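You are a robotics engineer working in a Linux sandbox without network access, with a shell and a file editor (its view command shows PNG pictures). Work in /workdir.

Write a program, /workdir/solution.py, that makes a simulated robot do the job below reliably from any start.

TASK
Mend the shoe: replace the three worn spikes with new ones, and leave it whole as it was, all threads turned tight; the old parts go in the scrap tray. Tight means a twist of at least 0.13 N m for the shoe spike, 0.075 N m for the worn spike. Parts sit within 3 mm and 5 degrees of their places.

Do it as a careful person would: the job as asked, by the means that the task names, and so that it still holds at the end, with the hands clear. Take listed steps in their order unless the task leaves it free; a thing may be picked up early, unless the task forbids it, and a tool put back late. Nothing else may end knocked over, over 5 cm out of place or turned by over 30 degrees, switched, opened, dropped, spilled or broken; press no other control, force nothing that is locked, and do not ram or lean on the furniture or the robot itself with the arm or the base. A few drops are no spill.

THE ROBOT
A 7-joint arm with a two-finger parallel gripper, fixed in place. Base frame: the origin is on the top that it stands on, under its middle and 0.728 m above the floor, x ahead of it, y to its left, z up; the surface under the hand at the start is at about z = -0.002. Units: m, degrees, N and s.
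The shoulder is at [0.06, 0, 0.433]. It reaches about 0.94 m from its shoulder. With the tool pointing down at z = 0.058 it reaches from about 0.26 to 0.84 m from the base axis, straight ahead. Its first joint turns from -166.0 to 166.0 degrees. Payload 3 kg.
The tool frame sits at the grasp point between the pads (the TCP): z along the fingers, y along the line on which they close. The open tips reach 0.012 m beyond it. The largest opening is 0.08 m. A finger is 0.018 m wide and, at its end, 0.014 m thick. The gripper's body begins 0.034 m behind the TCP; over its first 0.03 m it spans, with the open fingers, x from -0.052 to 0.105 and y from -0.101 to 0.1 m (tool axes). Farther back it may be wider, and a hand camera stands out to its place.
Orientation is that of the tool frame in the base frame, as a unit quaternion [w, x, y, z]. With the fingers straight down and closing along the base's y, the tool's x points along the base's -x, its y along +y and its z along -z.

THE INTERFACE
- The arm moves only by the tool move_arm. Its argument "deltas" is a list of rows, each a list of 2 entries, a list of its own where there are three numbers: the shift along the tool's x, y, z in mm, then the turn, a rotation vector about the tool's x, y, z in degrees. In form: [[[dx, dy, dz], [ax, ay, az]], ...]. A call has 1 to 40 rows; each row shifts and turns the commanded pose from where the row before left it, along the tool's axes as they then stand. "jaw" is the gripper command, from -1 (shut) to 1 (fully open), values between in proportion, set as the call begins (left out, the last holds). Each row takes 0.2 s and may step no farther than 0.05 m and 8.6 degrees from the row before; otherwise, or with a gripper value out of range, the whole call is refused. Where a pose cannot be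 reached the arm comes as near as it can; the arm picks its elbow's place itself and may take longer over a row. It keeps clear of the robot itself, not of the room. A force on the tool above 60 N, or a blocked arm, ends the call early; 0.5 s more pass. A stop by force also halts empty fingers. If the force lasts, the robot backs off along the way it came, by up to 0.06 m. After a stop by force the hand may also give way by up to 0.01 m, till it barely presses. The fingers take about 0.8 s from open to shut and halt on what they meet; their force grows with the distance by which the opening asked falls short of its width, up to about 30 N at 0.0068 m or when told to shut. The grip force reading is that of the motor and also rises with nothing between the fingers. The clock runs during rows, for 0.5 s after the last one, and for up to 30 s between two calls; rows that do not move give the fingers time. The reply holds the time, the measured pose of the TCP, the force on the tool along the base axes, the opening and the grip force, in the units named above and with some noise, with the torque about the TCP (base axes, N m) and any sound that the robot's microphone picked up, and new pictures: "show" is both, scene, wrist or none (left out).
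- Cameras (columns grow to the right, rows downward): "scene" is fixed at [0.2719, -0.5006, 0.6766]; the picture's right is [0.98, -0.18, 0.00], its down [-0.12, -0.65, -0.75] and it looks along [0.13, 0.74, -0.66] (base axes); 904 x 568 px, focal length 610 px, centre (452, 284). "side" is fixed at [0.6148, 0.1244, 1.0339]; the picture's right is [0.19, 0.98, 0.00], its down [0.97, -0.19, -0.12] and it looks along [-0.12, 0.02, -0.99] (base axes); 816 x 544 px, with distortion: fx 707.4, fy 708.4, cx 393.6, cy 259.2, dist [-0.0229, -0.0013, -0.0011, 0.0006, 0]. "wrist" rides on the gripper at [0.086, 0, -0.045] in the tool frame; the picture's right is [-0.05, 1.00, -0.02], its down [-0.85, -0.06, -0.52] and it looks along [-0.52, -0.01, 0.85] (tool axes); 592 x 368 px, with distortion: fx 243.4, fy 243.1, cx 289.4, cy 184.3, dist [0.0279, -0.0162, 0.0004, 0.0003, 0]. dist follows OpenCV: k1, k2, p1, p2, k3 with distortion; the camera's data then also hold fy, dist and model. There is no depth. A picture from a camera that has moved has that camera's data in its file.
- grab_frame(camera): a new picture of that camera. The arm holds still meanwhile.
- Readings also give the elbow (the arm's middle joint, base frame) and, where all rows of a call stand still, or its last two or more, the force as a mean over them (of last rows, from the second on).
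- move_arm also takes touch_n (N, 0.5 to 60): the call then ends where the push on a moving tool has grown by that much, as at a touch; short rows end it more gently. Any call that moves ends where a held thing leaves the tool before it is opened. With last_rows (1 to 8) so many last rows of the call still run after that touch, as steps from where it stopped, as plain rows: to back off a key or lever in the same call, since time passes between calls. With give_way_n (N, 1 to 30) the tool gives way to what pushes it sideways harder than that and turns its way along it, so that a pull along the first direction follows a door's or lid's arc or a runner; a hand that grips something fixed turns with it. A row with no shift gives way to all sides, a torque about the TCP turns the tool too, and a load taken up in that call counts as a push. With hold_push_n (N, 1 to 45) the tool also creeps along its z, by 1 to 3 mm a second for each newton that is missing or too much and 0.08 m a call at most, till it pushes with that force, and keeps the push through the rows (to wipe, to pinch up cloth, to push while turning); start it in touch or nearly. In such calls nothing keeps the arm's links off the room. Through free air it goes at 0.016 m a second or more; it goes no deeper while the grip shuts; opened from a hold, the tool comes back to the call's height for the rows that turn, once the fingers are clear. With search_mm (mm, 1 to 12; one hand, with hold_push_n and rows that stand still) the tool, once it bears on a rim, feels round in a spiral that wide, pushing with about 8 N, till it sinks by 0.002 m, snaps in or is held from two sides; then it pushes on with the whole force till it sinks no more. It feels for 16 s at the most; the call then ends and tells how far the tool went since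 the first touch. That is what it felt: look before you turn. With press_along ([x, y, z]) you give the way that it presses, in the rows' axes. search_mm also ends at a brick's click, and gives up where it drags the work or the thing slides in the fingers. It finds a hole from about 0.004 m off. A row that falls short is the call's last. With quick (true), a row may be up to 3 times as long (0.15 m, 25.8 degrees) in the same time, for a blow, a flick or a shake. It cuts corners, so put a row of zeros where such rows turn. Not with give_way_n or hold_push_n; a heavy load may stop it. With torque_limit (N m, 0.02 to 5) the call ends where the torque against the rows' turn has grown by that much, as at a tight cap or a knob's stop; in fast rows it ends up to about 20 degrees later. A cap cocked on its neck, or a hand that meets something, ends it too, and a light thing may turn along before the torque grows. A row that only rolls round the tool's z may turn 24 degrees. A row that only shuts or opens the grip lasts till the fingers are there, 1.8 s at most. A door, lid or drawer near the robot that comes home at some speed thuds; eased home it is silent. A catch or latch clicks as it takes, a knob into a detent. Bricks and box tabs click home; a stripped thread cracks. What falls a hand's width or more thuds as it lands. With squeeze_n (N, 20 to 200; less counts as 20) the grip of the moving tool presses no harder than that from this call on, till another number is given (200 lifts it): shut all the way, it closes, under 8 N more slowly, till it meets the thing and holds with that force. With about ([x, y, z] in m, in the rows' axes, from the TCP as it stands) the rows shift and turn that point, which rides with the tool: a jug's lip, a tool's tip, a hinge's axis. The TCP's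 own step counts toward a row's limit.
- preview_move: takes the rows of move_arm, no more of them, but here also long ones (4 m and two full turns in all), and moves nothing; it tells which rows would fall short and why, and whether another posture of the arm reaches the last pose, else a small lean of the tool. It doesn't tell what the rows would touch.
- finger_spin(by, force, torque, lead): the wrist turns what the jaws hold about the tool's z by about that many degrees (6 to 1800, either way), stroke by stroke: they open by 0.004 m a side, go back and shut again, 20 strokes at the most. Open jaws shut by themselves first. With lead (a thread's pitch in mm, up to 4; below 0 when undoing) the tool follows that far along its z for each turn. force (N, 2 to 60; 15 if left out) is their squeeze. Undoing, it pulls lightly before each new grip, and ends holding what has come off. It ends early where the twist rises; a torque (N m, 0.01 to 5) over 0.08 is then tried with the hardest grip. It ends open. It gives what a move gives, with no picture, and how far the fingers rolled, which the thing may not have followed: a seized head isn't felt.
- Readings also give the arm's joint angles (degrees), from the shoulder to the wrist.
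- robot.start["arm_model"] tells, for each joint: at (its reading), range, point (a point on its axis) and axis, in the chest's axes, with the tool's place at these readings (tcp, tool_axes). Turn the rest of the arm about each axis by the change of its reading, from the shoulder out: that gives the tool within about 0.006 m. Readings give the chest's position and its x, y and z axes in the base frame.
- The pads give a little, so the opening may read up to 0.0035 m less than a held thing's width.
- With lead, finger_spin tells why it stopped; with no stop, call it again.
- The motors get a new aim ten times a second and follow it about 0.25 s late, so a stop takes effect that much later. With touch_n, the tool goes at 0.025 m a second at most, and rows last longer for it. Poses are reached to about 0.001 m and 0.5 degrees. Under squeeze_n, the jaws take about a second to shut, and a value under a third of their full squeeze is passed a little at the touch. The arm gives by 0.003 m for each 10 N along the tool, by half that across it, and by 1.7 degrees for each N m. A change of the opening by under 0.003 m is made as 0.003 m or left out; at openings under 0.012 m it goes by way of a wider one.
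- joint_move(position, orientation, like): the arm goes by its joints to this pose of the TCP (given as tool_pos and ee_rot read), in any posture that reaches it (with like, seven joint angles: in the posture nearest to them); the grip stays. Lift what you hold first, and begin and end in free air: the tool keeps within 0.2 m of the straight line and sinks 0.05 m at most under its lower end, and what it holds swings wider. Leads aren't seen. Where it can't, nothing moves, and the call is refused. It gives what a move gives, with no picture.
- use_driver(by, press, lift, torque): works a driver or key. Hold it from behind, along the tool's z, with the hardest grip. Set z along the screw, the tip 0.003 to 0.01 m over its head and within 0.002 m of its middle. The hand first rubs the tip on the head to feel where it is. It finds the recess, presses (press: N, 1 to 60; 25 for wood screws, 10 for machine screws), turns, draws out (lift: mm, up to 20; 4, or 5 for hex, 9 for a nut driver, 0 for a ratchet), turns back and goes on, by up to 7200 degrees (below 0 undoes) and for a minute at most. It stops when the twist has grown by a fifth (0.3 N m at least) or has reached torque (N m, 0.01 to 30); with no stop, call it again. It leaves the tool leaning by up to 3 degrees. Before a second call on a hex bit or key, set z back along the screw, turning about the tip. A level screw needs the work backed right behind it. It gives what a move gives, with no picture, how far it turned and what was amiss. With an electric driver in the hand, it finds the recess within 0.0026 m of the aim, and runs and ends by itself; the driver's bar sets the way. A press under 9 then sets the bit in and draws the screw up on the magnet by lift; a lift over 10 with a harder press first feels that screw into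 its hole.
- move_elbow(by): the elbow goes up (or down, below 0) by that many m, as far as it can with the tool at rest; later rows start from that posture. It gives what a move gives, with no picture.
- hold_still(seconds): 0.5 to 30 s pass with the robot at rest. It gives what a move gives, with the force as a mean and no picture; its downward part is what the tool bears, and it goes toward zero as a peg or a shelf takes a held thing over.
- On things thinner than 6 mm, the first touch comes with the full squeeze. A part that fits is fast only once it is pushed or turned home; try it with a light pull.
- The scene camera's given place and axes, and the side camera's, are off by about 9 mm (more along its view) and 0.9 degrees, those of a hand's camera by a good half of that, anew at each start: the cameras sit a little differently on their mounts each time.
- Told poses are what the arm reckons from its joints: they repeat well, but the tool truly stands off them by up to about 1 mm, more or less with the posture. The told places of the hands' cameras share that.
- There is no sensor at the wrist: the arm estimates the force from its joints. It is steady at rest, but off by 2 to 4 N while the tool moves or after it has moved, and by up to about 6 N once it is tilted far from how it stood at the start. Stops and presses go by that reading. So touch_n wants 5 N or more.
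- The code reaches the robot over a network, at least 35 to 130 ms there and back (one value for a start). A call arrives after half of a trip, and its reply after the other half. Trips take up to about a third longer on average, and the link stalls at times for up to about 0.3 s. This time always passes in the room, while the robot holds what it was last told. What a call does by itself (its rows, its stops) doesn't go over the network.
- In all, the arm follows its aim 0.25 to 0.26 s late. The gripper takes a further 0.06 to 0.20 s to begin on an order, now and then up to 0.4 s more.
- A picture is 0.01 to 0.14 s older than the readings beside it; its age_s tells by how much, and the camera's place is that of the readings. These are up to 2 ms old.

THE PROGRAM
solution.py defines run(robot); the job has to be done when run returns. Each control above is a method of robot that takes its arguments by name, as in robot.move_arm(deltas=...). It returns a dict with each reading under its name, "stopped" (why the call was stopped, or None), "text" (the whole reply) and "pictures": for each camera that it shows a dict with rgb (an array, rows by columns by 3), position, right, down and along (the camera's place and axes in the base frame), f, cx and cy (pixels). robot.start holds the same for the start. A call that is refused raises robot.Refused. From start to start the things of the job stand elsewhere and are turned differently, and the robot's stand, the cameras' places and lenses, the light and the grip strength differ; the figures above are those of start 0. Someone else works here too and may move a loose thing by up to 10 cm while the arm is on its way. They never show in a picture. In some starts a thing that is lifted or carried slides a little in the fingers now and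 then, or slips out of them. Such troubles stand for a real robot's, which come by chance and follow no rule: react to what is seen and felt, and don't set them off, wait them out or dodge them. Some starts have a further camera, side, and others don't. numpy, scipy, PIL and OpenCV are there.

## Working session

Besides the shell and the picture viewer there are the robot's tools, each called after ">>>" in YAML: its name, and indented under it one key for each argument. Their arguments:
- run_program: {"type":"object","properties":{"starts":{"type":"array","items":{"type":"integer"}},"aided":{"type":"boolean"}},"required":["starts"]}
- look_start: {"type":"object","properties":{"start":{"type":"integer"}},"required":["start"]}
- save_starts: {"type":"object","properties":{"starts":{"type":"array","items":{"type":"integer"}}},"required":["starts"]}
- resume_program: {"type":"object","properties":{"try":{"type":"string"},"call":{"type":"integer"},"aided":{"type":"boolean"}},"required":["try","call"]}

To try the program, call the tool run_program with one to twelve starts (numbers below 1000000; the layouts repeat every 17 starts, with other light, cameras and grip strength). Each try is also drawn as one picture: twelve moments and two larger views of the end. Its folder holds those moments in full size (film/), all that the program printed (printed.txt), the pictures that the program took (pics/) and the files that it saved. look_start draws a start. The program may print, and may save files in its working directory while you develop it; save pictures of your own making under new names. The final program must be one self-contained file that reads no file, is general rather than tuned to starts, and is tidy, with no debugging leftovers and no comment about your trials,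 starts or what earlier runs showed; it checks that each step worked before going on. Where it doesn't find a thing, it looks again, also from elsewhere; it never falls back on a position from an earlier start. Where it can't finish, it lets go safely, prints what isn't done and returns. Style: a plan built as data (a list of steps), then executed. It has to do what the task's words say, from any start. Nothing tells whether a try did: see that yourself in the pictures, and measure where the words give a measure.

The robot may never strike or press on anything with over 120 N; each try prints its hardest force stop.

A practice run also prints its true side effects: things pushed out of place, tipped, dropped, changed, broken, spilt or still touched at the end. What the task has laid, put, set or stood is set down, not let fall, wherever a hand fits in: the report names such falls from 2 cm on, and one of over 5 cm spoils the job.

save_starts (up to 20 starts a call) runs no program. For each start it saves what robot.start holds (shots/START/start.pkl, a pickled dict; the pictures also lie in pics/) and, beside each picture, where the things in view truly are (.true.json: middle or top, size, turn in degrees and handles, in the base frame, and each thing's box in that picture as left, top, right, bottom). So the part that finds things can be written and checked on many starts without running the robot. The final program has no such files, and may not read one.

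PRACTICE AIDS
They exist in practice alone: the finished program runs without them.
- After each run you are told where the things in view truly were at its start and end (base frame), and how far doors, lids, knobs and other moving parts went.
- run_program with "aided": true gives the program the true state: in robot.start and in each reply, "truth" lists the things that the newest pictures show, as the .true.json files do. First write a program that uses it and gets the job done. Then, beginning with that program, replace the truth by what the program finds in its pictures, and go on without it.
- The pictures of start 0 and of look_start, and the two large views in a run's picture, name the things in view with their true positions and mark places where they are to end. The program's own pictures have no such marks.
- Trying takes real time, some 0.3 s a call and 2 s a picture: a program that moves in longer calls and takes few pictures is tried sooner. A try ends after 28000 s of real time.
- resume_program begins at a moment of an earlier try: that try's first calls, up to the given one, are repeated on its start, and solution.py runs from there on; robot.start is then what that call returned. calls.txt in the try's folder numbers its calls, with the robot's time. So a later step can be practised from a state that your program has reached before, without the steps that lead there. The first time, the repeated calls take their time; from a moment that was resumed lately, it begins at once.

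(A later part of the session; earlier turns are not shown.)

```bash
cd /workdir/dev; cat p2_room.py p3_arm.py
```

```text
from p1_vis import *  # part
# ---------------------------------------------------------------- what stands in the way

PEDESTAL = (-0.2, 0.15), (-0.22, 0.22), (0.102,)
TALLEST = 0.42


def grain(view):
    """A view's texture with its contrast evened out, and the rows and columns of its edges."""
    usable = cv2.erode(view.usable, np.ones((11, 11)))
    grey = np.sqrt(view.rgb.mean(2) + 10)
    detail = cv2.GaussianBlur(grey, (0, 0), 0.8) - cv2.GaussianBlur(grey, (0, 0), 2.5)
    edges = cv2.Canny(cv2.GaussianBlur((15 * grey).astype(np.uint8), (0, 0), 1), 14, 28, L2gradient=True)
    return usable * detail / np.sqrt(cv2.GaussianBlur(detail ** 2, (0, 0), 3) + 0.0016), np.nonzero(edges * usable)


def edge_points(view, others, grains):
    """The view's edges in space: each lies at the height at which the other views look most like it."""
    texture, edges = grains[view]
    eye, base = view.place[2], np.median([apart(other.place, view.place) for other in others])
    nearness = np.arange(1 / (eye + 0.8), 1 / max(0.12, eye - TALLEST), 1.5 / (view.f * base))
    alike = np.zeros((len(nearness), len(others), len(edges[0])), np.float32)
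    for (i, z), (j, other) in product(enumerate(eye - 1 / nearness), enumerate(others)):
        warped = cv2.warpPerspective(grains[other][0], other.from_level(z) @ np.linalg.inv(view.from_level(z)),
                                     view.size, flags=cv2.INTER_LINEAR | cv2.WARP_INVERSE_MAP)
        shared, whole = (cv2.blur(image, (11, 11))[edges] for image in (warped * texture, warped ** 2 + texture ** 2))
        alike[i, j] = 2 * shared / (whole + 0.1)
    total = np.maximum(alike, 0.3).sum(1)
    best, each = 1 + total[1:-1].argmax(0), np.arange(total.shape[1])
    below, peak, above = (total[best + step, each] for step in (-1, 0, 1))
    rival = np.max(total * (np.abs(np.arange(len(nearness))[:, None] - best) > 3), axis=0)
    sure = ((alike[best, :, each] > 0.7).sum(1) >= 2) & (peak > rival + 0.15)
    between = best + np.clip((above - below) / (4 * peak - 2 * above - 2 * below + 1e-6), -0.5, 0.5)
    heights = eye - 1 / np.interp(between, np.arange(len(nearness)), nearness)
    return view.on_level(np.column_stack(edges[::-1])[sure], heights[sure])


def relief(views):
    """The edge points on which at least two of a set of views, taken at about one height, agree."""
    if len(views) < 3:
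        return np.empty((0, 3))
    grains = {view: grain(view) for view in views}
    clouds = [edge_points(view, sorted(views, key=lambda other: apart(other.place, view.place))[1:5], grains)
              for view in views]
    points, reach = np.vstack(clouds), 0.018 * views[0].place[2]
    support = sum(cKDTree(cloud).query(points, k=3, distance_upper_bound=reach)[0][:, -1] < 1 for cloud in clouds)
    return points[support >= 2]


def bare_table(view, table_warmth):
    """The pixels in and round which a view shows nothing but the table."""
    busy = (np.abs(cv2.GaussianBlur(warmth(view.rgb), (0, 0), 1) - table_warmth) > 0.1).astype(np.uint8)
    busy[grain(view)[1]] = 1
    return 1 - cv2.dilate(busy, np.ones((5, 5)))


def columns(tops, table):
    """Fill the space under each point, down to the table."""
    tops = tops[np.argsort(-tops[:, 2])]
    layers = [tops[np.unique(np.round(tops[:, :2] / 0.005), axis=0, return_index=True)[1]]]
    coarse = tops[np.unique(np.round(tops[:, :2] / 0.008), axis=0, return_index=True)[1]]
    layers += [coarse[coarse[:, 2] > z] * [1, 1, 0] + z * UP for z in np.arange(table + 0.012, TALLEST, 0.015)]
    return np.vstack(layers)


class Room:
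    """The table's height and outline, and the tops of the things on it."""

    def __init__(self, cameras):
        self.table = 0.0
        self.tops = np.empty((0, 3))
        self.ground = np.empty((0, 3))
        self.edges = np.array([[0.0, 0.0, -1.0]])
        self.witnesses = []
        plate = corners([np.linspace(*PEDESTAL[0], 25), np.linspace(*PEDESTAL[1], 32), PEDESTAL[2]])
        housings = [camera + corners([(-0.05, 0.0, 0.05)] * 3) for camera in cameras]
        self.fixed = np.vstack([plate, plate - 0.04 * UP, plate - 0.08 * UP, *housings])
        self.solid = self.fixed

    def begin(self, table, tops, views, middle):
        """Start the map afresh; the views, which show the table round the middle, will weed out false points."""
        self.table, self.tops, self.ground = table, tops, np.empty((0, 3))
        table_warmth = np.median([warmth(view.colours(at_height(middle, table) + circle(0.2))[0]) for view in views])
        self.witnesses = [(view, bare_table(view, table_warmth)) for view in views]

    def forget(self, middle, radius, height):
        """Drop what was known of the things round a place, up to a height."""
        self.tops = self.tops[(apart(self.tops, middle) > radius) | (self.tops[:, 2] > height)]

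    def learn(self, views, lowest=-1.0, highest=1.0):
        points = relief(views)
        points = points[(points[:, 2] > lowest) & (points[:, 2] < highest)]
        if len(points):
            height = points[:, 2] - self.table
            noise = 0.004 + 0.04 * (views[0].place[2] - self.table) ** 2
            seen_through = sum(view.colours(points)[1] * (sample(bare, view.pixel(points)) - 0.4)
                               for view, bare in self.witnesses) > 1
            self.tops = np.vstack([self.tops, points[(height > noise) & ~(seen_through & (height > 0.055))]])
            self.ground = np.vstack([self.ground, points[np.abs(height) < noise]])
        if len(self.ground) > 20:
            self.edges = ConvexHull(self.ground[:, :2]).equations
        self.solid = np.vstack([self.fixed, columns(self.tops, self.table)])

    def around(self, place, radius):
        """The obstacles near a place, without the thing of that radius that is to be handled there."""
        own = (apart(self.tops, place) < radius) & (self.tops[:, 2] < place[2] + 0.028)
        points = np.vstack([self.fixed, columns(self.tops[~own], self.table)])
        return points[apart(points, place) < 0.36]

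    def overhang(self, points):
        """How far each point lies beyond the part of the table that was seen; below zero within it."""
        return (points[:, :2] @ self.edges[:, :2].T + self.edges[:, 2]).max(1)
from p2_room import *  # part
# ---------------------------------------------------------------- the arm

SHOULDER = np.array([0.06, 0.0, 0.433])
FLANGE, KNUCKLE = -0.145 * UP, -0.22 * UP
KNUCKLE_REACH = 0.81
FINGERTIP = 0.012
WIDE_OPEN = 0.08
STILL = [[0, 0, 0], [0, 0, 0]]
# The hand as boxes (x, y and z range in the tool frame): body, rear housing, camera, its stalk, flange.
HAND = np.array([[(-0.026, 0.026), (-0.102, 0.102), (-0.1, -0.034)],
                 [(-0.052, 0.0), (-0.02, 0.02), (-0.095, -0.05)],
                 [(0.07, 0.108), (-0.018, 0.018), (-0.075, -0.038)],
                 [(0.0, 0.07), (-0.01, 0.01), (-0.095, -0.06)],
                 [(-0.04, 0.04), (-0.095, 0.04), (-0.15, -0.1)]])
HAND_CORNERS = np.vstack([corners(box) for box in HAND])
TRAVEL_HEIGHTS = 0.21, 0.25, 0.31, 0.38, 0.46
LEAST_ROOM, FAIR_ROOM, AMPLE_ROOM = 0.001, 0.007, 0.025
TOUCH_N, GUARD_N = 6, 12
EASY_TWIST = 25
# Angles of joints 2, 4, 5 and 6 from which to seek the posture for a pose.
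USUAL_POSTURE = 10, 135, 0, 35
LOW_POSTURES = (40, 155, 0, -15), USUAL_POSTURE, (40, 150, 120, 30), (40, 150, -120, 30)


@dataclass(frozen=True, eq=False)
class Pose:
    """The tool's place, its yaw, its lean about the line on which the fingers close, and that line's slope (roll).

    The wrist camera sits opposite to heading(yaw); a lean above zero lifts it and makes it look more steeply down.
    """
    place: np.ndarray
    yaw: float
    lean: float = 0.0
    roll: float = 0.0

    @staticmethod
    def of(place, axes):
        lean, roll = bearing([-axes[2, 2], axes[2, 0]]), 90 - angle_between(axes[:, 1], UP)
        return Pose(np.array(place), bearing(axes[:, 1]) - 90, lean, roll)

    @staticmethod
    def putting(local, target, *angles):
        """The pose that brings a point of the tool frame to the target."""
        return Pose(target - Pose(target, *angles).axes @ local, *angles)

    @staticmethod
    def from_polar(reach, azimuth, z, twist, *tilts):
        return Pose(at_height(SHOULDER + reach * heading(azimuth), z), azimuth + twist, *tilts)

    @cached_property
    def polar(self):
        azimuth = bearing(self.place - SHOULDER)
        twist = (self.yaw - azimuth + 135) % 360 - 135
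        return np.array([apart(self.place, SHOULDER), azimuth, self.place[2], twist, self.lean, self.roll])

    @cached_property
    def axes(self):
        return Rotation.from_euler("ZXY", [self.yaw, self.roll, 180 + self.lean], degrees=True).as_matrix()

    def carry(self, local):
        return self.place + local @ self.axes.T

    def local(self, points):
        return (points - self.place) @ self.axes

    def shifted(self, by):
        return replace(self, place=self.place + by)

    def raised(self, by):
        return self.shifted(by * UP)

    def at_least(self, height):
        return self.raised(max(0.0, height - self.place[2]))

    def is_near(self, other, distance, angle):
        return np.linalg.norm(self.place - other.place) < distance and np.abs(self.polar - other.polar)[3:].max() < angle


def yaws(place, step=10):
    """The yaws that the last joint allows at a place."""
    return bearing(place - SHOULDER) + np.arange(-110, 201, step)


def line(start, end, step=0.025):
    """Poses from start to end, each within one row of the last, on a way that curves round the shoulder."""
    first, last = start.polar, end.polar
    change = last - first
    length = np.linalg.norm([change[0], np.radians(change[1]) * max(first[0], last[0]), change[2]])
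    count = 1 + int(max(length / step, (abs(change[5]) + np.hypot(change[1] + change[3], change[4])) / 7.5))
    return [Pose.from_polar(*(first + change * (i + 1) / count)) for i in range(count)]


def finger_boxes(gap):
    return np.array([[(-0.009, 0.009), (-gap / 2 - 0.015, gap / 2 + 0.015), (-0.01, FINGERTIP)],
                     [(-0.011, 0.011), (-gap / 2 - 0.026, gap / 2 + 0.026), (-0.034, -0.01)]])


def box_distance(points, boxes):
    beyond = np.maximum(np.abs(points[:, None] - boxes.mean(2)) - np.ptp(boxes, axis=2) / 2, 0)
    return np.sqrt(np.einsum("ijk,ijk->ij", beyond, beyond).min(initial=1.0))


def rod_distance(points, start, end):
    share = np.clip((points - start) @ (end - start) / np.sum((end - start) ** 2), 0, 1)
    return np.linalg.norm(points - start - share[:, None] * (end - start), axis=1).min(initial=1.0)


class Linkage:
    """The arm's geometry, for judging poses before going there."""

    def __init__(self, start):
        model, chest = start["arm_model"], np.array(start["chest position"])
        self.readings, self.limits, self.axes = (np.array(model[key], float) for key in ("at", "range", "axis"))
        self.points = np.vstack([model["point"], model["tcp"]]) + chest
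        self.tool_axes = Rotation.from_quat(np.roll(start["ee_rot"], -1)).as_matrix()

    def links(self, angles):
        """A point on each joint's axis and the tool's place, the joints' axes, and the tool's axes."""
        points, axes, tool_axes = self.points.copy(), self.axes.copy(), self.tool_axes
        for i, change in enumerate(np.radians(angles - self.readings)):
            turn = cv2.Rodrigues(axes[i] * change)[0]
            points[i:], axes[i:] = (points[i:] - points[i]) @ turn.T + points[i], axes[i:] @ turn.T
            tool_axes = turn @ tool_axes
        return points, axes, tool_axes

    def posture(self, pose, angles, swivel=1.0):
        """The joint angles that reach a pose by the least change from the given ones; None if out of range.

        A swivel under 1 spares the third joint.
        """
        wanted, shares = pose.axes, np.array([1, 1, swivel, 1, 1, 1, 1])
        for _ in range(15):
            points, axes, tool_axes = self.links(angles)
            miss = np.concatenate([pose.place - points[7], 0.3 * cv2.Rodrigues(wanted @ tool_axes.T)[0][:, 0]])
            if np.linalg.norm(miss) < 0.001:
                return angles if np.all((angles > self.limits[:, 0] + 1) & (angles < self.limits[:, 1] - 1)) else None
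            slopes = shares * np.vstack([np.cross(axes, points[7] - points[:7]).T, 0.3 * axes.T])
            step = shares * np.degrees(slopes.T @ np.linalg.solve(slopes @ slopes.T + 1e-4 * np.eye(6), miss))
            angles = angles + step * min(1, 20 / np.abs(step).max())
        return None

    def likely_posture(self, pose):
        """The joint angles for a pose, coming from a posture with the elbow up; None if it is out of reach."""
        if np.linalg.norm(pose.carry(KNUCKLE) - SHOULDER) > KNUCKLE_REACH:
            return None
        _, azimuth, z, twist = pose.polar[:4]
        seeds, swivel = (LOW_POSTURES, 1.0) if z < 0.12 else ([USUAL_POSTURE], 0.4)
        for upper, lower, roll, wrist in seeds:
            last = (225 - twist - roll) % 360 - 225
            angles = self.posture(pose, np.array([azimuth, upper, 0, lower, roll, wrist, last]), swivel)
            if angles is not None and abs(angles[2]) < 55:
                return angles
        return None

    def clearance(self, pose, angles, obstacles):
        """The distance from the wrist and the forearm to the nearest obstacle."""
        points, axes, _ = self.links(angles)
        flange, knuckle = pose.carry(FLANGE), pose.carry(KNUCKLE)
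        elbow, wrist, fork = points[3], points[5], points[5] + 0.075 * axes[5]
        rods = (flange, knuckle, 0.045), (knuckle, wrist, 0.049), (wrist, fork, 0.051), (fork, elbow, 0.052)
        high = obstacles[obstacles[:, 2] > min(flange[2], wrist[2], fork[2]) - 0.09]
        return min(rod_distance(high, start, end) - radius for start, end, radius in rods)


class Arm:
    """Moves the tool clear of the things in the room, and notices when the fingers lose what they hold."""

    def __init__(self, robot, room):
        self.robot, self.room, self.reading = robot, room, robot.start
        self.linkage = Linkage(robot.start)
        self.mount = np.zeros(6)
        self.carrying = False
        self.aim, self.missed = self.pose, []
        view = View(robot.start["pictures"]["wrist"])
        self.camera = self.pose.local(view.place)
        self.camera_tilt = angle_between(view.axes[:, 2], self.pose.axes[:, 2])

    @property
    def pose(self):
        return Pose.of(self.reading["tool_pos"], Rotation.from_quat(np.roll(self.reading["ee_rot"], -1)).as_matrix())

    @property
    def angles(self):
        return np.array(self.reading["joint angles"])

    @property
    def gap(self):
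        return self.reading["finger_gap"]

    def do(self, control, **arguments):
        """Run one of the robot's controls; returns why it stopped early, or an empty text."""
        assert DEV['clock'] < 1900 and DEV.get('troubles', 0) < 9, 'dev cut-off'  # dev
        self.reading = getattr(self.robot, control)(**arguments)
        r = self.reading; DEV['clock'] = r['clock']; DEV['truth'] = r.get('truth')  # dev
        ex = [l for l in r['text'].split('\n') if not l.startswith(('chest', 'elbow', 'joint', 'force:', 'clock', 'tool_pos', 'ee_rot', 'mean f', 'wrist_t', 'finger_gap', 'grip_f', 'strokes'))]  # dev
        log('   !' if ex else '   .', control, {a: len(b) if a == 'deltas' else np.round(b, 2).tolist() for a, b in arguments.items()}, r['tool_pos'], self.pose.polar[3:].round(), r['finger_gap'], r['force'], r['wrist_torque'][2], np.round(r['joint angles']).astype(int).tolist(), *ex)  # dev
        if self.carrying and self.gap < 0.003:
            self.carrying = False
            self.do("hold_still", seconds=2)
            raise Slipped("the spike slipped out of the fingers")
        return self.reading["stopped"] or ""

    def open(self, gap):
        self.carrying = False
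        self.do("move_arm", deltas=[STILL], jaw=float(2 * gap / WIDE_OPEN - 1))

    def grip(self):
        self.do("move_arm", deltas=[STILL], jaw=-1)
        self.carrying = self.gap > 0.003
        if not self.carrying:
            raise Trouble("the fingers closed on nothing")

    def look(self):
        self.do("move_arm", deltas=[STILL])
        reply = self.robot.grab_frame(camera="wrist")
        view = View(reply["pictures"]["wrist"], self.mount, self.pose)
        p = dict(reply['pictures']['wrist']); p['rgb'] = cv2.imencode('.png', p['rgb'])[1]; DEV['truth'] = reply.get('truth')  # dev
        DEV['pics'].append(dict(pic=p, truth=reply.get('truth'), mount=self.mount, last={k: v for k, v in self.reading.items() if k not in ('pictures', 'truth')})); log('   . picture', len(DEV['pics']) - 1)  # dev
        inner = 0.0 if self.carrying else self.gap / 2 - 0.002
        finger = np.vstack([corners([(-0.012, 0.012), (inner, self.gap / 2 + 0.017), (0.018,)]),
                            corners([(-0.014, 0.014), (inner, self.gap / 2 + 0.03), (-0.04,)])])
        for side in (1, -1):
            view.hide(self.pose.carry(finger * [1, side, 1]))
        return view

    # Planning

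    def hand_clearance(self, pose, obstacles, gap):
        local = pose.local(obstacles)
        local = local[np.all(np.abs(local - [0.03, 0, -0.07]) < [0.11, 0.13, 0.11], axis=1)]
        lowest = pose.carry(HAND_CORNERS)[:, 2].min() - self.room.table
        return min(box_distance(local, HAND), 2 * box_distance(local, finger_boxes(gap)), 3 * lowest, AMPLE_ROOM)

    def clearance(self, pose, obstacles, gap):
        """The room that hand and arm have in a pose, up to what is ample; zero or less where it can't be taken."""
        room = self.hand_clearance(pose, obstacles, gap)
        angles = self.linkage.likely_posture(pose) if room > 0 else None
        return 0.0 if angles is None else min(room, self.linkage.clearance(pose, angles, obstacles))

    def ranked(self, choices, obstacles, gap, least=LEAST_ROOM):
        """Of (cost, pose) choices yield the possible poses, best first; a millimetre of missing room costs 1."""
        heap = [(cost + 0.02 * abs(pose.polar[3] - EASY_TWIST), number, False, pose)
                for number, (cost, pose) in enumerate(choices)]
        heapq.heapify(heap)
        while heap:
            cost, number, judged, pose = heapq.heappop(heap)
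            if judged:
                log('  ranked', round(cost, 1), pose.place, pose.polar[3:].round(), 'room', round(self.clearance(pose, obstacles, gap), 4))  # dev
                yield pose
                continue
            room = self.clearance(pose, obstacles, gap)
            if room > least:
                body = pose.carry(corners([(-0.05, 0.08), (-0.1, 0.1), (-0.2, -0.04)]))
                cost += 1000 * (AMPLE_ROOM - room) + 3000 * max(0, 0.01 - room)
                cost += 100 * max(0, self.room.overhang(body).max())
                cost += 40 * sum(pose.is_near(miss, 0.02, 15) for miss in self.missed)
                heapq.heappush(heap, (cost, number, True, pose))

    def trace(self, stops, angles, room):
        """Follow stops in thought; returns the joint angles at the end, or None where reach or room runs out."""
        for pose in (pose for start, end in zip(stops, stops[1:]) for pose in line(start, end)):
            if angles is None or self.hand_clearance(pose, self.room.solid, self.gap) < room:
                return None
            before, angles = angles, self.linkage.posture(pose, angles)
            if angles is None or np.abs(angles - before).max() > 35:
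                return None
            if self.linkage.clearance(pose, angles, self.room.solid) < room:
                return None
        return angles

    def ascents(self, pose):
        """Yield lists of stops from a pose up into free air, the plainest first."""
        height = max(pose.place[2], self.room.table + TRAVEL_HEIGHTS[0])
        if height < pose.place[2] + 0.01 and self.clearance(pose, self.room.solid, self.gap) >= AMPLE_ROOM:
            yield [pose]
        for aside in np.vstack([0 * UP, circle(0.05, count=8), circle(0.11, count=12)]):
            for share, tilts in product((1.0, 0.55, 0.1), dict.fromkeys([(round(pose.lean), round(pose.roll)), (0, 0)])):
                between = Pose(pose.place + aside + share * (height - pose.place[2]) * UP, pose.yaw, *tilts)
                reach, azimuth, _, twist = between.polar[:4]
                yield [pose, between, Pose.from_polar(np.clip(reach, 0.34, 0.68), azimuth, height, twist)]

    def room_to_keep(self, pose):
        """What a way from or to a pose has to keep clear: most of what there is at the pose itself."""
        return 0.7 * self.clearance(pose, self.room.solid, self.gap) - 0.001

    def way_up(self):
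        room = self.room_to_keep(self.pose)
        clear = (stops for stops in self.ascents(self.pose) if self.trace(stops, self.angles, room) is not None)
        return next(chain(clear, self.ascents(self.pose)))

    def way_down(self, target):
        room = self.room_to_keep(target)
        for stops in self.ascents(target):
            if self.trace(stops[::-1], self.linkage.likely_posture(stops[-1]), room) is not None:
                return stops[::-1]
        return None

    def is_straight_ahead(self, target):
        """Whether the straight way to the target is clear and leaves the arm in about its usual posture."""
        angles, usual = self.trace([self.pose, target], self.angles, AMPLE_ROOM), self.linkage.likely_posture(target)
        return angles is not None and usual is not None and np.abs(angles - usual).max() < 25

    def can_swing(self, first, last):
        """Whether the joints can turn evenly from the first angles to the last, clear of all things."""
        for angles in np.linspace(first, last, 25):
            points, _, axes = self.linkage.links(angles)
            pose, solid = Pose.of(points[7], axes), self.room.solid
            if min(self.hand_clearance(pose, solid, self.gap), self.linkage.clearance(pose, angles, solid)) < AMPLE_ROOM:
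                return False
        return True

    def rows(self, poses):
        place, axes, rows = self.pose.place, self.pose.axes, []
        for pose in poses:
            turn = Rotation.from_matrix(axes.T @ pose.axes).as_rotvec(degrees=True)
            rows.append([(1000 * (pose.place - place) @ axes).tolist(), turn.tolist()])
            place, axes = pose.place, pose.axes
        return rows

    def in_reach(self, stops):
        legs = [line(start, end) for start, end in zip([self.pose, *stops], stops)]
        stride = 1 + sum(map(len, legs)) // 32
        rows = self.rows([pose for leg in legs for pose in leg[::-stride][::-1]])
        reply = self.robot.preview_move(deltas=rows)
        if 'would fall short' in reply: log('  preview', stops[-1].polar, len(rows), str(reply['would fall short'])[:200])  # dev
        return "would fall short" not in reply

    # Moving

    def follow(self, target, step=0.025, **options):
        """Go straight to the target; returns why the move stopped early, or an empty text."""
        poses = line(self.pose, target, step)
        for first in range(0, len(poses), 40):
            stopped = self.do("move_arm", deltas=self.rows(poses[first:first + 40]), **options)
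            if stopped:
                return stopped
        return ""

    def move(self, target, gently=True):
        """Go straight to the target, which has to be reached without meeting anything."""
        start = self.pose
        stopped = self.follow(target, **({"touch_n": GUARD_N} if gently else {}))
        if stopped or np.linalg.norm(self.pose.place - target.place) > 0.005:
            self.missed.append(self.aim)
            self.follow(start, step=0.01)
            raise Stuck(f"the arm did not get to its place ({stopped or 'out of reach'})")

    def settle(self, target):
        """Take up the last fraction of a millimetre."""
        for _ in range(2):
            if np.linalg.norm(self.pose.place - target.place) > 0.0008:
                self.follow(target, step=0.005)

    def touch(self, target):
        """Creep toward the target; tells whether something was met on the way."""
        return bool(self.follow(target, step=0.001, touch_n=TOUCH_N))

    def held_back(self):
        """Pull lightly on what the fingers hold; tells whether it stays put."""
        start = self.pose
        stays = bool(self.follow(start.raised(0.008), step=0.001, touch_n=GUARD_N))
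        if stays:
            self.follow(start.raised(0.001), step=0.002)
        return stays

    def rise(self, by):
        self.follow(self.pose.raised(by), step=0.008)

    def travel(self, stops):
        for stop in stops:
            if not stop.is_near(self.pose, 0.003, 1):
                self.move(stop, gently=self.trace([self.pose, stop], self.angles, AMPLE_ROOM) is None)

    def cross(self, target):
        """Go up, then over to a pose in free air, arriving in the usual posture; tells whether there was a way."""
        self.travel(self.way_up())
        for height in self.room.table + np.array(TRAVEL_HEIGHTS):
            start, end = self.pose.at_least(height - 0.01), target.at_least(height - 0.01)
            first, last = self.linkage.posture(start, self.angles), self.linkage.likely_posture(end)
            if first is not None and last is not None and self.can_swing(first, last):
                self.travel([start])
                orientation = np.roll(Rotation.from_matrix(end.axes).as_quat(), 1).tolist()
                with suppress(self.robot.Refused):
                    self.do("joint_move", position=end.place.tolist(), orientation=orientation, like=last.tolist())
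                    self.travel([target])
                    return True
                log('  joint_move refused', end.polar, last.round())  # dev
        log('  no crossing', target.polar)  # dev
        if self.trace([self.pose, target], self.angles, AMPLE_ROOM) is None:
            return False
        self.travel([target])
        return True

    def visit(self, poses, above=0.0):
        """Go to the first of the poses that can be reached, stopping so far above it; returns that pose or None."""
        for pose in islice(poses, 15):
            self.aim, stops = pose, [pose.raised(above)]
            if not self.is_straight_ahead(stops[0]):
                stops = self.way_down(stops[0])
                if stops is None or not self.cross(stops[0]):
                    continue
            if self.in_reach(stops + [pose]):
                self.travel(stops)
                return pose
        return None

    def reach(self, choices, obstacles, gap, above):
        """Go so far above the best of the (cost, pose) choices; returns that pose."""
        pose = self.visit(self.ranked(choices, obstacles, gap), above)
        if pose is None:
            raise Trouble("the hand finds no way there")
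        return pose
```

```bash
cd /workdir/dev; cat p4_job.py
```

```text
from p3_arm import *  # part
# ---------------------------------------------------------------- looking round

WORN_SPIKES = 3
SOLE_HEIGHTS = 0.06, 0.26
HOVER = 0.03


class Scout:
    """Finds the shoe's seats, the loose spikes and the tray with the wrist camera."""

    def __init__(self, arm):
        self.arm, self.room = arm, arm.room
        self.radius = USUAL_RADIUS
        self.shoe = self.tray = None
        self.seats, self.spares, self.overview = [], [], []
        self.vacant = None
        self.scrap = np.empty((0, 3))

    def ring(self, middle, height, radius, count, slant=12):
        """Free poses that put the camera on a circle above a place, looking down and slanting inward."""
        azimuth = bearing(middle - SHOULDER)
        middle = at_height(SHOULDER + np.clip(apart(middle, SHOULDER), 0.3, 0.66) * heading(azimuth), height)
        poses = [Pose.putting(self.arm.camera, middle - radius * heading(yaw), yaw, self.arm.camera_tilt - slant)
                 for yaw in azimuth + np.linspace(-100, 185, count)]
        return [pose for pose in poses if self.arm.clearance(pose, self.room.solid, self.arm.gap) >= AMPLE_ROOM]

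    def look_from(self, poses):
        views = []
        for pose in sorted(poses, key=lambda pose: pose.polar[3], reverse=bool(self.arm.pose.polar[3] > 45)):
            with suppress(Stuck):
                if self.arm.visit([pose]):
                    views.append(self.arm.look())
        return views

    def scan(self, place):
        """Views from all round a place, as close as the things there allow; they also renew the map."""
        for height in self.shoe[2] + np.array([0.16, 0.24, 0.34]):
            poses = self.ring(place, height, 0.2 * height, 6)
            if len(poses) >= 4:
                break
        views = self.look_from(poses)
        if len(views) >= 3:
            self.room.forget(place, 0.12, self.room.table + 0.05)
            self.room.learn(views, highest=self.shoe[2] + 0.012)
        return views

    def likely_shoe_places(self):
        views = [View(picture) for picture in self.arm.robot.start["pictures"].values()]
        points = np.array([view.on_level(blob.pixel, USUAL_SOLE_HEIGHT) for view in views for blob in sole_blobs(view)])
        groups = [points[apart(points, point) < 0.15] for point in points if apart(point, SHOULDER) < 0.85]
        crowded = [max(groups, key=len).mean(0)] if groups else []
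        return crowded + [SHOULDER + 0.5 * heading(azimuth) for azimuth in (0, 55, -55, -110, 110)]

    def find_shoe(self):
        """Views from high up that show the shoe."""
        self.arm.move(self.arm.pose.at_least(TRAVEL_HEIGHTS[-1]), gently=False)
        for place in self.likely_shoe_places():
            views = self.look_from(self.ring(place, 0.64, 0.12, 6))
            marks = spots([blob for view in views for blob in sole_blobs(view)], SOLE_HEIGHTS, 0.02, 3)
            if len(marks) >= 4:
                self.shoe = np.median([mark.place for mark in marks], 0)
                return views
        raise Trouble("the shoe is not to be seen")

    def on_sole(self, views):
        """The spikes on the sole, the most orange first."""
        marks = spots([blob for view in views for blob in sole_blobs(view, self.shoe[2])], SOLE_HEIGHTS, 0.016, 5)
        marks = [mark for mark in marks if apart(mark.place, self.shoe) < 0.22]
        marks = sorted((mark for mark in marks if abs(mark.place[2] - marks[0].place[2]) < 0.02),
                       key=lambda mark: -mark.orangeness)
        log('on_sole', [(len(m.blobs), round(float(m.orangeness), 2), round(float(m.radius), 4)) for m in marks])  # dev
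        if len(marks) <= WORN_SPIKES or marks[-WORN_SPIKES].orangeness > 0.7 * marks[-WORN_SPIKES - 1].orangeness:
            raise Trouble("the worn spikes can't be told from the sound ones")
        return marks

    def loose(self, seen, seats):
        """The places, other than the given seats, on which blobs agree."""
        found = spots(seen, (self.room.table - 0.01, self.shoe[2] + 0.03), 0.006, 3)
        return [spot for spot in found if all(np.linalg.norm(spot.place - seat) > 0.015 for seat in seats)]

    def sole(self, views):
        """Points, 4 mm apart, on the grey of the sole."""
        line = np.arange(-0.22, 0.22, 0.004)
        grid = self.shoe + corners([line, line, [-self.radius]])
        grid = grid[np.min([apart(grid, seat) for seat in self.seats], 0) < 0.05]
        warm = sum(shown & (warmth(colours) > 0.07) for colours, shown in (view.colours(grid) for view in views))
        return grid[warm <= 0.15 * len(views)]

    def chart(self, rings, marks, felt_height=None):
        """Set the camera right by the marks on the sole, then place everything that the rings of views show."""
        views = [view for ring in rings for view in ring]
        self.arm.mount = calibrate(marks, felt_height)
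        for view in views:
            view.correct(self.arm.mount)
        self.seats = [mark.place for mark in marks]
        self.shoe = np.mean(self.seats, 0)
        self.radius = 0.9 * np.median([mark.radius for mark in marks[:-WORN_SPIKES]])
        spares = spots([blob for view in views for blob in orange_blobs(view, 0.0)], (-0.04, 0.05), 0.006, 3)
        self.spares = [spot.centred() for spot in spares[:WORN_SPIKES]]
        table = np.median(self.spares, 0)[2] - STEM_END * self.radius if self.spares else 0.0
        self.tray = find_tray(views, table)
        self.room.begin(table, self.sole(views), views, self.shoe)
        self.room.learn(rings[0], lowest=self.shoe[2] + 0.04)
        self.room.learn(rings[1])
        for ring in rings[2:]:
            self.room.learn(ring, highest=self.shoe[2] + 0.012)
        log('chart', 'R', self.radius, 'table', self.room.table, 'spares', self.spares, [len(s.blobs) for s in spares], self.tray, len(self.room.tops), len(self.room.solid))  # dev

    def feel_height(self, place):
        """The height of a seated spike's middle, by a touch on its top with shut fingers."""
        top = place + HEAD_TOP * self.radius * UP
        self.arm.open(0.0)
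        choices = [(0, Pose.putting(FINGERTIP * UP, top, yaw)) for yaw in yaws(top)]
        pose = self.arm.reach(choices, self.room.around(place, 0.06), 0.0, HOVER)
        if not self.arm.touch(pose.raised(-0.02)):
            raise Trouble("nothing is felt where the shoe was seen")
        felt = self.arm.pose.place[2] - FINGERTIP - HEAD_TOP * self.radius
        true('felt', at_height(place, felt))  # dev
        self.arm.rise(HOVER)
        return felt

    def survey(self):
        high = self.find_shoe()
        self.overview = self.look_from(self.ring(self.shoe, 0.5, 0.15, 8))
        self.chart([high, self.overview], self.on_sole(high + self.overview))
        close = self.look_from(self.ring(self.shoe, self.shoe[2] + 0.19, 0.09, 5, slant=28))
        marks = self.on_sole(high + self.overview + close)
        T = [t for p in DEV['pics'] for t in p['truth'] or []]  # dev
        self.chart([high, self.overview, close], marks, self.feel_height(marks[0].place))
        DEV['truth'] = T; [true('seat', p) for p in self.seats + self.spares]  # dev

    def wide_views(self):
        """Yield rings of views that between them cover the table."""
        yield self.look_from([view.pose for view in self.overview])
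        for turn in (-35, 35):
            middle = SHOULDER + 0.55 * heading(bearing(self.shoe - SHOULDER) + turn)
            yield self.look_from(self.ring(middle, 0.5, 0.15, 6))

    def new_spikes(self, views):
        seen = [blob for view in views for blob in orange_blobs(view, self.room.table + 0.03)]
        return self.loose(seen, [seat for seat in self.seats if seat is not self.vacant])

    def find_spare(self):
        """A loose new spike, as seen just now from close by."""
        search = self.wide_views()
        while True:
            while self.spares:
                last_seen = self.spares.pop(0)
                found = self.new_spikes(self.scan(last_seen))
                nearest = min(found, key=lambda spot: apart(spot.place, last_seen), default=None)
                log('find_spare', last_seen, [(s.place, len(s.blobs)) for s in found])  # dev
                if nearest and apart(nearest.place, last_seen) < 0.04:
                    return nearest
                if nearest and all(apart(nearest.place, other) > 0.02 for other in self.spares):
                    self.spares.insert(0, nearest.place)
            views = next(search, None)
            if views is None:
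                raise Trouble("no loose new spike is to be seen")
            self.spares = sorted((spot.place for spot in self.new_spikes(views)[:WORN_SPIKES]), key=lambda p: -p[2])

    def find_dropped(self):
        """The place of a worn spike that lies where none lay at first."""
        seen = []
        for view in next(self.wide_views()):
            earlier = min(self.overview, key=lambda other: apart(other.place, view.place))
            for z in (self.room.table, self.shoe[2] - self.radius):
                seen += new_blobs(view, earlier, z)
        found = self.loose(seen, self.seats)
        log('find_dropped', [(s.place, len(s.blobs), s.orangeness) for s in found])  # dev
        for spot in found:
            if spot.orangeness < 0.16 and apart(spot.place, self.tray.middle) > self.tray.half:
                close = [Blob(view, view.pixel(spot.place), view.f * self.radius / view.depth(spot.place), None, None)
                         for view in self.scan(spot.place)]
                true('dropped', spot.place); true('centred', Spot(spot.place, close).centred())  # dev
                return Spot(spot.place, close).centred()
        raise Trouble("the worn spike is not to be seen")

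    def look_into_tray(self):
        """Place the tray and its contents anew; returns about how many spikes lie in it."""
        nearby = [self.scan(self.tray.middle)] if self.tray else []
        for views in chain(nearby, self.wide_views()):
            tray = find_tray(views, self.room.table)
            if tray:
                self.tray, self.scrap = tray, tray.contents(views)
                log('tray', tray.middle, round(tray.half, 4), round(tray.turn), 'holds', round(self.scrapped, 2))  # dev
                return self.scrapped
        raise Trouble("the scrap tray is not to be seen")

    @property
    def scrapped(self):
        return len(self.scrap) * TRAY_GRID ** 2 / (np.pi * self.radius ** 2)

    def free_places(self):
        """A few places on the table, at an easy reach, that are far from all things and from its edges."""
        azimuths = bearing(self.shoe - SHOULDER) + np.arange(-70, 71, 7)
        places = np.array([at_height(SHOULDER + reach * heading(azimuth), self.room.table)
                           for reach, azimuth in product((0.48, 0.54, 0.6, 0.66), azimuths)])
        space = np.minimum(cKDTree(self.room.solid[:, :2]).query(places[:, :2])[0], -self.room.overhang(places))
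        return places[np.argsort(0.05 * apart(places, self.arm.pose.place) - np.minimum(space, 0.13))[:3]]


# ---------------------------------------------------------------- the work

# Where a spike's middle lies in the tool frame when it is turned in its seat, and when it is carried.
SEAT_GRIP, CARRY_GRIP = 0.009 * UP, 0.0075 * UP
PITCH = 0.003
THREAD_LENGTH = 0.0033
TORQUE = 0.22
FULL_STROKE = 120
PAD_GIVE = 0.0013
LEANS = range(-25, 46, 5)
LIKENESS = 0.8


class Cobbler:
    """The steps of the repair; each one checks its result and raises Trouble if it is amiss."""

    def __init__(self, scout):
        self.scout, self.arm, self.room = scout, scout.arm, scout.room
        self.held = CARRY_GRIP
        self.scrap_before = 0.0

    @property
    def opening(self):
        return 2 * self.scout.radius + 0.009

    def see(self, place):
        """A view from the wrist, and in it the new spike that is expected at a place."""
        view = self.arm.look()
        fit = match(view, place, self.scout.radius)
        log('see', round(fit.likeness, 3), 'off', ((fit.place - place) @ self.arm.pose.axes * 1000).round(1), 'in line', ((view.nearest_in_line(fit.place, place) - place) @ self.arm.pose.axes * 1000).round(1), 'axis', fit.axis @ self.arm.pose.axes)  # dev
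        true('match', fit.place, self.arm.pose.axes)  # dev
        if not fit.likeness > LIKENESS:
            raise Trouble("the new spike is not where it was expected")
        return view, fit

    # At a seat

    def go_over(self, seat, clockwise):
        """Hover over a seat; returns the yaw at which strokes begin and how far there is room to turn."""
        obstacles, turns = self.room.around(seat, 0.06), yaws(seat)
        room = np.array([self.arm.clearance(Pose.putting(SEAT_GRIP, seat, yaw), obstacles, self.opening)
                         for yaw in turns])
        sweeps = [(first, first + count) for count in (12, 9, 6, 3) for first in range(len(turns) - count)]
        first, last = max(sweeps, key=lambda s: 1000 * room[s[0]:s[1] + 1].min() + (s[1] - s[0])
                          - 0.05 * abs(s[0] + s[1] - len(turns)))
        pose = Pose.putting(SEAT_GRIP, seat, turns[last if clockwise else first])
        log('go_over', first, last, (room * 1000).round())  # dev
        if room[first:last + 1].min() < LEAST_ROOM or not self.arm.visit([pose], HOVER):
            raise Trouble("there is no room to turn the spike")
        return pose.yaw, float(turns[last] - turns[first])

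    def stroke(self, seat, climb, yaw, **spin):
        """Turn the spike that stands so far above its seat by one stroke; returns why that ended early."""
        pose = Pose.putting(SEAT_GRIP, seat + climb * UP, yaw)
        self.arm.move(pose)
        stopped = self.arm.do("finger_spin", lead=1000 * PITCH * float(np.sign(spin["by"])), **spin)
        true('stroke', seat)  # dev
        if "hold nothing" in stopped:
            raise Trouble("there is no spike in the seat")
        return stopped

    def unscrew(self, seat):
        self.arm.open(self.opening)
        yaw, sweep = self.go_over(seat, clockwise=False)
        for force, turned in product((30, 60), np.arange(0, 840, sweep)):
            if "come off" in self.stroke(seat, min(PITCH * turned / 360, THREAD_LENGTH), yaw, by=-sweep, force=force):
                self.arm.carrying = True
                break
            if sweep < FULL_STROKE:
                self.arm.grip()
                if not self.arm.held_back():
                    break
                self.arm.open(self.opening)
        else:
            raise Trouble("the worn spike does not come off")
        self.scout.radius = (self.arm.gap + PAD_GIVE) / 2
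        self.scout.vacant, self.scrap_before = seat, self.scout.scrapped

    def tighten(self, seat, climb=0.0):
        self.arm.open(self.opening)
        yaw, sweep = self.go_over(seat, clockwise=True)
        for turned in np.arange(0, 1200, sweep):
            left = max(0.0, climb - PITCH * turned / 360)
            stopped = self.stroke(seat, left, yaw, by=sweep, force=30, torque=TORQUE)
            if "torque asked" in stopped and abs(self.arm.reading["fingers rolled"]) < 15:
                break
        else:
            raise Trouble("the spike does not come tight")
        self.arm.rise(HOVER)
        view, fit = self.see(seat)
        if np.linalg.norm(view.nearest_in_line(fit.place, seat) - seat) > 0.003:
            raise Trouble("the spike does not sit down in its seat")

    def screw_home(self, seat):
        self.tighten(seat, THREAD_LENGTH - PITCH / 3)

    def insert(self, seat):
        """Bring a new spike to the seat and start it in the thread."""
        try:
            self.fetch()
            self.start_thread(seat)
        except Slipped:
            self.scout.spares.clear()
            raise
        self.scout.vacant = None

    def start_thread(self, seat):
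        yaw, sweep = self.go_over(seat, clockwise=True)
        held, lean, straight = self.in_hand()
        if not straight:
            raise Trouble("the new spike has shifted in the fingers")
        pose = Pose.putting(held, seat, yaw, lean)
        for search in (0, 4, 7):
            self.arm.move(pose.raised(0.01))
            self.arm.settle(pose.raised(0.01))
            self.arm.touch(pose.raised(-0.003))
            true('touch', seat); log('touch height', self.arm.pose.place - pose.place)  # dev
            if search:
                self.arm.do("move_arm", deltas=[STILL] * 10, hold_push_n=8, search_mm=search)
            turn = min(sweep, 60)
            sunk = self.arm.pose.carry(held) - PITCH * turn / 360 * UP
            self.arm.follow(Pose.putting(held, sunk, yaw - turn, lean))
            true('turned', seat)  # dev
            if self.arm.held_back():
                self.arm.open(self.opening)
                return
        raise Trouble("the new spike does not take the thread")

    # On the table

    def over_table(self, local, place, *angles):
        """The pose that brings a point of the tool to a place, but keeps the fingertips off the table."""
        pose = Pose.putting(local, place, *angles)
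        tips = pose.carry(np.array([[-0.009, 0, FINGERTIP], [0.009, 0, FINGERTIP]]))[:, 2].min()
        return pose.raised(max(0.0, self.room.table + 0.0025 - tips))

    def grasps(self, place, axis, gap):
        """(cost, pose) choices for taking a spike; jaws that are opened wider take it in from one side."""
        aside = (gap - self.opening) / 2
        choices = []
        for yaw, lean, x, y in product(yaws(place, 5), LEANS, (0.0, -0.004, 0.004), {aside, -aside}):
            pose = self.over_table(CARRY_GRIP + [x, y, 0], place, yaw, lean)
            askew = angle_between(-pose.axes[:, 2], axis)
            choices.append((0.5 * askew + 15 * (askew > 7) + 200 * abs(axis @ pose.axes[:, 1]) + 3000 * abs(x), pose))
        return choices

    def hover_over(self, place, axis):
        """Go above the grasp that best lines up with a spike's axis and has room; returns that grasp."""
        obstacles = self.room.around(place, 2.2 * self.scout.radius)
        for least, gap in product((FAIR_ROOM, LEAST_ROOM), (self.opening, WIDE_OPEN)):
            self.arm.open(gap)
            grasp = self.arm.visit(self.arm.ranked(self.grasps(place, axis, gap), obstacles, gap, least), HOVER)
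            if grasp:
                return grasp
        raise Trouble("the spike lies where the hand can't get at it")

    def close_on(self, grasp, place):
        self.arm.move(grasp.raised(HOVER / 2))
        self.arm.move(grasp)
        self.arm.settle(grasp)
        self.arm.grip()
        self.held = self.arm.pose.local(place) * [1, 0, 1]
        self.arm.move(grasp.raised(HOVER))

    def take_new(self):
        spot, axis = self.scout.find_spare(), UP
        true('spare', spot.place); true('centred', spot.centred())  # dev
        self.scout.spares.append(spot.place)
        for _ in range(3):
            grasp = self.hover_over(spot.place, axis)
            view, fit = self.see(spot.place)
            if angle_between(fit.axis, axis) < 14:
                break
            axis = -UP if fit.axis[2] < -0.9 else fit.axis
        expected = spot.centred() if axis is UP else spot.place
        place = view.nearest_in_line(fit.place, expected)
        if np.linalg.norm(place - expected) > 0.005:
            raise Trouble("the new spike has moved")
        self.close_on(self.over_table(grasp.local(spot.place), place, grasp.yaw, grasp.lean), place)
        self.scout.spares.pop()

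    def in_hand(self):
        """The held new spike's place in the tool frame, the lean that stands it up, and whether it is held well."""
        pose = self.arm.pose
        view, fit = self.see(pose.carry(self.held))
        held, axis = pose.local(view.nearest_in_line(fit.place, pose.carry(self.held))), fit.axis @ pose.axes
        true('held', pose.carry(held), pose.axes)  # dev
        lean = bearing([-axis[2], axis[0]])
        return held, lean, abs(lean) < 10 and abs(axis[1]) < 0.12 and np.linalg.norm(held - CARRY_GRIP) < 0.003

    def fetch(self):
        """Get a new spike straight into the fingers; one that sits askew is stood on the table and taken anew."""
        for _ in range(5):
            if not self.arm.carrying:
                self.take_new()
            held, lean, straight = self.in_hand()
            if straight:
                return
            self.scout.spares.insert(0, self.put_aside(held, lean))
        raise Trouble("the new spike can't be gripped straight")

    def put_aside(self, held=CARRY_GRIP, upright=0.0):
        """Set the held spike down on a free part of the table, leaning as nearly as may be by the given angle."""
        places = self.scout.free_places() + STEM_END * self.scout.radius * UP
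        choices = [(abs((lean - upright + 180) % 360 - 180) + 3 * number, self.over_table(held, place, yaw, lean))
                   for number, place in enumerate(places) for yaw, lean in product(yaws(place, 15), LEANS)]
        pose = self.arm.reach(choices, self.room.solid, self.opening, HOVER)
        self.set_down(pose)
        return pose.carry(held)

    def set_down(self, pose):
        self.arm.move(pose.raised(0.012))
        if not self.arm.touch(pose.raised(-0.01)):
            raise Trouble("nothing is felt under the spike")
        self.arm.rise(0.001)
        self.arm.open(self.opening)
        true('set down', self.arm.pose.carry(CARRY_GRIP))  # dev
        self.arm.rise(HOVER)

    def lay_in_tray(self):
        """Set the held spike down in the tray, beside those that are there."""
        self.arm.rise(HOVER)
        tray, scrap, radius = self.scout.tray, self.scout.scrap, self.scout.radius
        middle = tray.middle + (TRAY_FLOOR + STEM_END * radius) * UP
        places = [place for place in middle + np.vstack([0 * UP, circle(2 * radius + 0.006, count=12)])
                  if np.all(apart(scrap, place) > radius + 0.001)]
        choices = [(0.5 * abs(lean), Pose.putting(SEAT_GRIP, place, yaw, lean))
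                   for place in places for yaw, lean in product(yaws(place, 15), (0, -12, 12, -24, 24))]
        obstacles = np.vstack([self.room.around(middle, 1.5 * tray.half), tray.border(0.003, TRAY_RIM), scrap])
        pose = self.arm.reach(choices, obstacles, self.opening, HOVER)
        if not tray.stands_in(self.arm.look()):
            self.scout.look_into_tray()
            raise Trouble("the scrap tray has moved")
        self.set_down(pose)

    def scrap(self):
        """Get the worn spike into the tray, even if it was lost on the way."""
        for _ in range(3):
            if self.arm.carrying:
                self.lay_in_tray()
            if self.scout.look_into_tray() > self.scrap_before + 0.4:
                return
            place = self.scout.find_dropped()
            self.close_on(self.hover_over(place, UP), place)
        raise Trouble("the worn spike does not stay in the tray")

    def let_go(self):
        """Leave the fingers empty and the hand in free air."""
        with suppress(Trouble, self.arm.robot.Refused):
            if self.arm.carrying:
                self.put_aside()
        with suppress(Trouble, self.arm.robot.Refused):
            self.arm.travel(self.arm.way_up())
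            self.arm.travel([self.arm.pose.at_least(TRAVEL_HEIGHTS[2])])


# ---------------------------------------------------------------- the plan

Step = namedtuple("Step", "label action needs", defaults=[None])
ATTEMPTS = 8


def make_plan(scout, cobbler):
    """The steps of the job in their order; a step is left out if the one that it needs has failed."""
    find_tray_step = Step("find the scrap tray", scout.look_into_tray)
    plan = [find_tray_step]
    for number, seat in enumerate(scout.seats[-WORN_SPIKES:], 1):
        remove = Step(f"unscrew worn spike {number}", partial(cobbler.unscrew, seat), find_tray_step)
        scrap = Step(f"lay worn spike {number} in the scrap tray", cobbler.scrap, remove)
        insert = Step(f"start new spike {number} in its thread", partial(cobbler.insert, seat), remove)
        tighten = Step(f"turn new spike {number} tight", partial(cobbler.screw_home, seat), insert)
        plan += [remove, scrap, insert, tighten]
    for number, seat in enumerate(scout.seats[:-WORN_SPIKES], 1):
        plan.append(Step(f"make sure that sound spike {number} is tight", partial(cobbler.tighten, seat)))
    return plan


def attempt(robot, step):
    """Try a step until it works; tells whether it did."""
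    for _ in range(ATTEMPTS):
        try:
            log('STEP', step.label)  # dev
            step.action()
            return True
        except (Trouble, robot.Refused) as trouble:
            log('TROUBLE', step.label, trouble); DEV['troubles'] = DEV.get('troubles', 0) + 1  # dev
            if DEV['file']: continue  # dev
            print(f"{step.label}: {trouble}")
    return False


def run(robot):
    cameras = [picture["position"] for name, picture in robot.start["pictures"].items() if name != "wrist"]
    scout = Scout(Arm(robot, Room(cameras)))
    cobbler = Cobbler(scout)
    DEV['scout'] = scout  # dev
    if not attempt(robot, Step("look the work over", scout.survey)):
        cobbler.let_go()
        print("Not done: no spike was replaced.")
        return
    undone = []
    for step in make_plan(scout, cobbler):
        if step.needs in undone or not attempt(robot, step):
            undone.append(step)
            cobbler.let_go()
    cobbler.let_go()
    print("Not done: " + "; ".join(step.label for step in undone) if undone else "The shoe is mended.")
job = run  # dev
def run(robot):  # dev
    DEV.update(file=open('log.txt', 'w'), pics=[], clock=0, troubles=0); t0 = time.time()  # dev
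    try: job(robot)  # dev
    except Exception: log(traceback.format_exc()); print(traceback.format_exc()[-60:])  # dev
    s = DEV['scout']; pickle.dump(DEV['pics'], open('pics.pkl', 'wb')); pickle.dump(dict(tops=s.room.tops, ground=s.room.ground, table=s.room.table, seats=s.seats, radius=s.radius, mount=s.arm.mount), open('room.pkl', 'wb'))  # dev
    print('clock', round(DEV['clock']), 'cpu', round(time.process_time()), 'real', round(time.time() - t0), 'pics', len(DEV['pics']))  # dev
```

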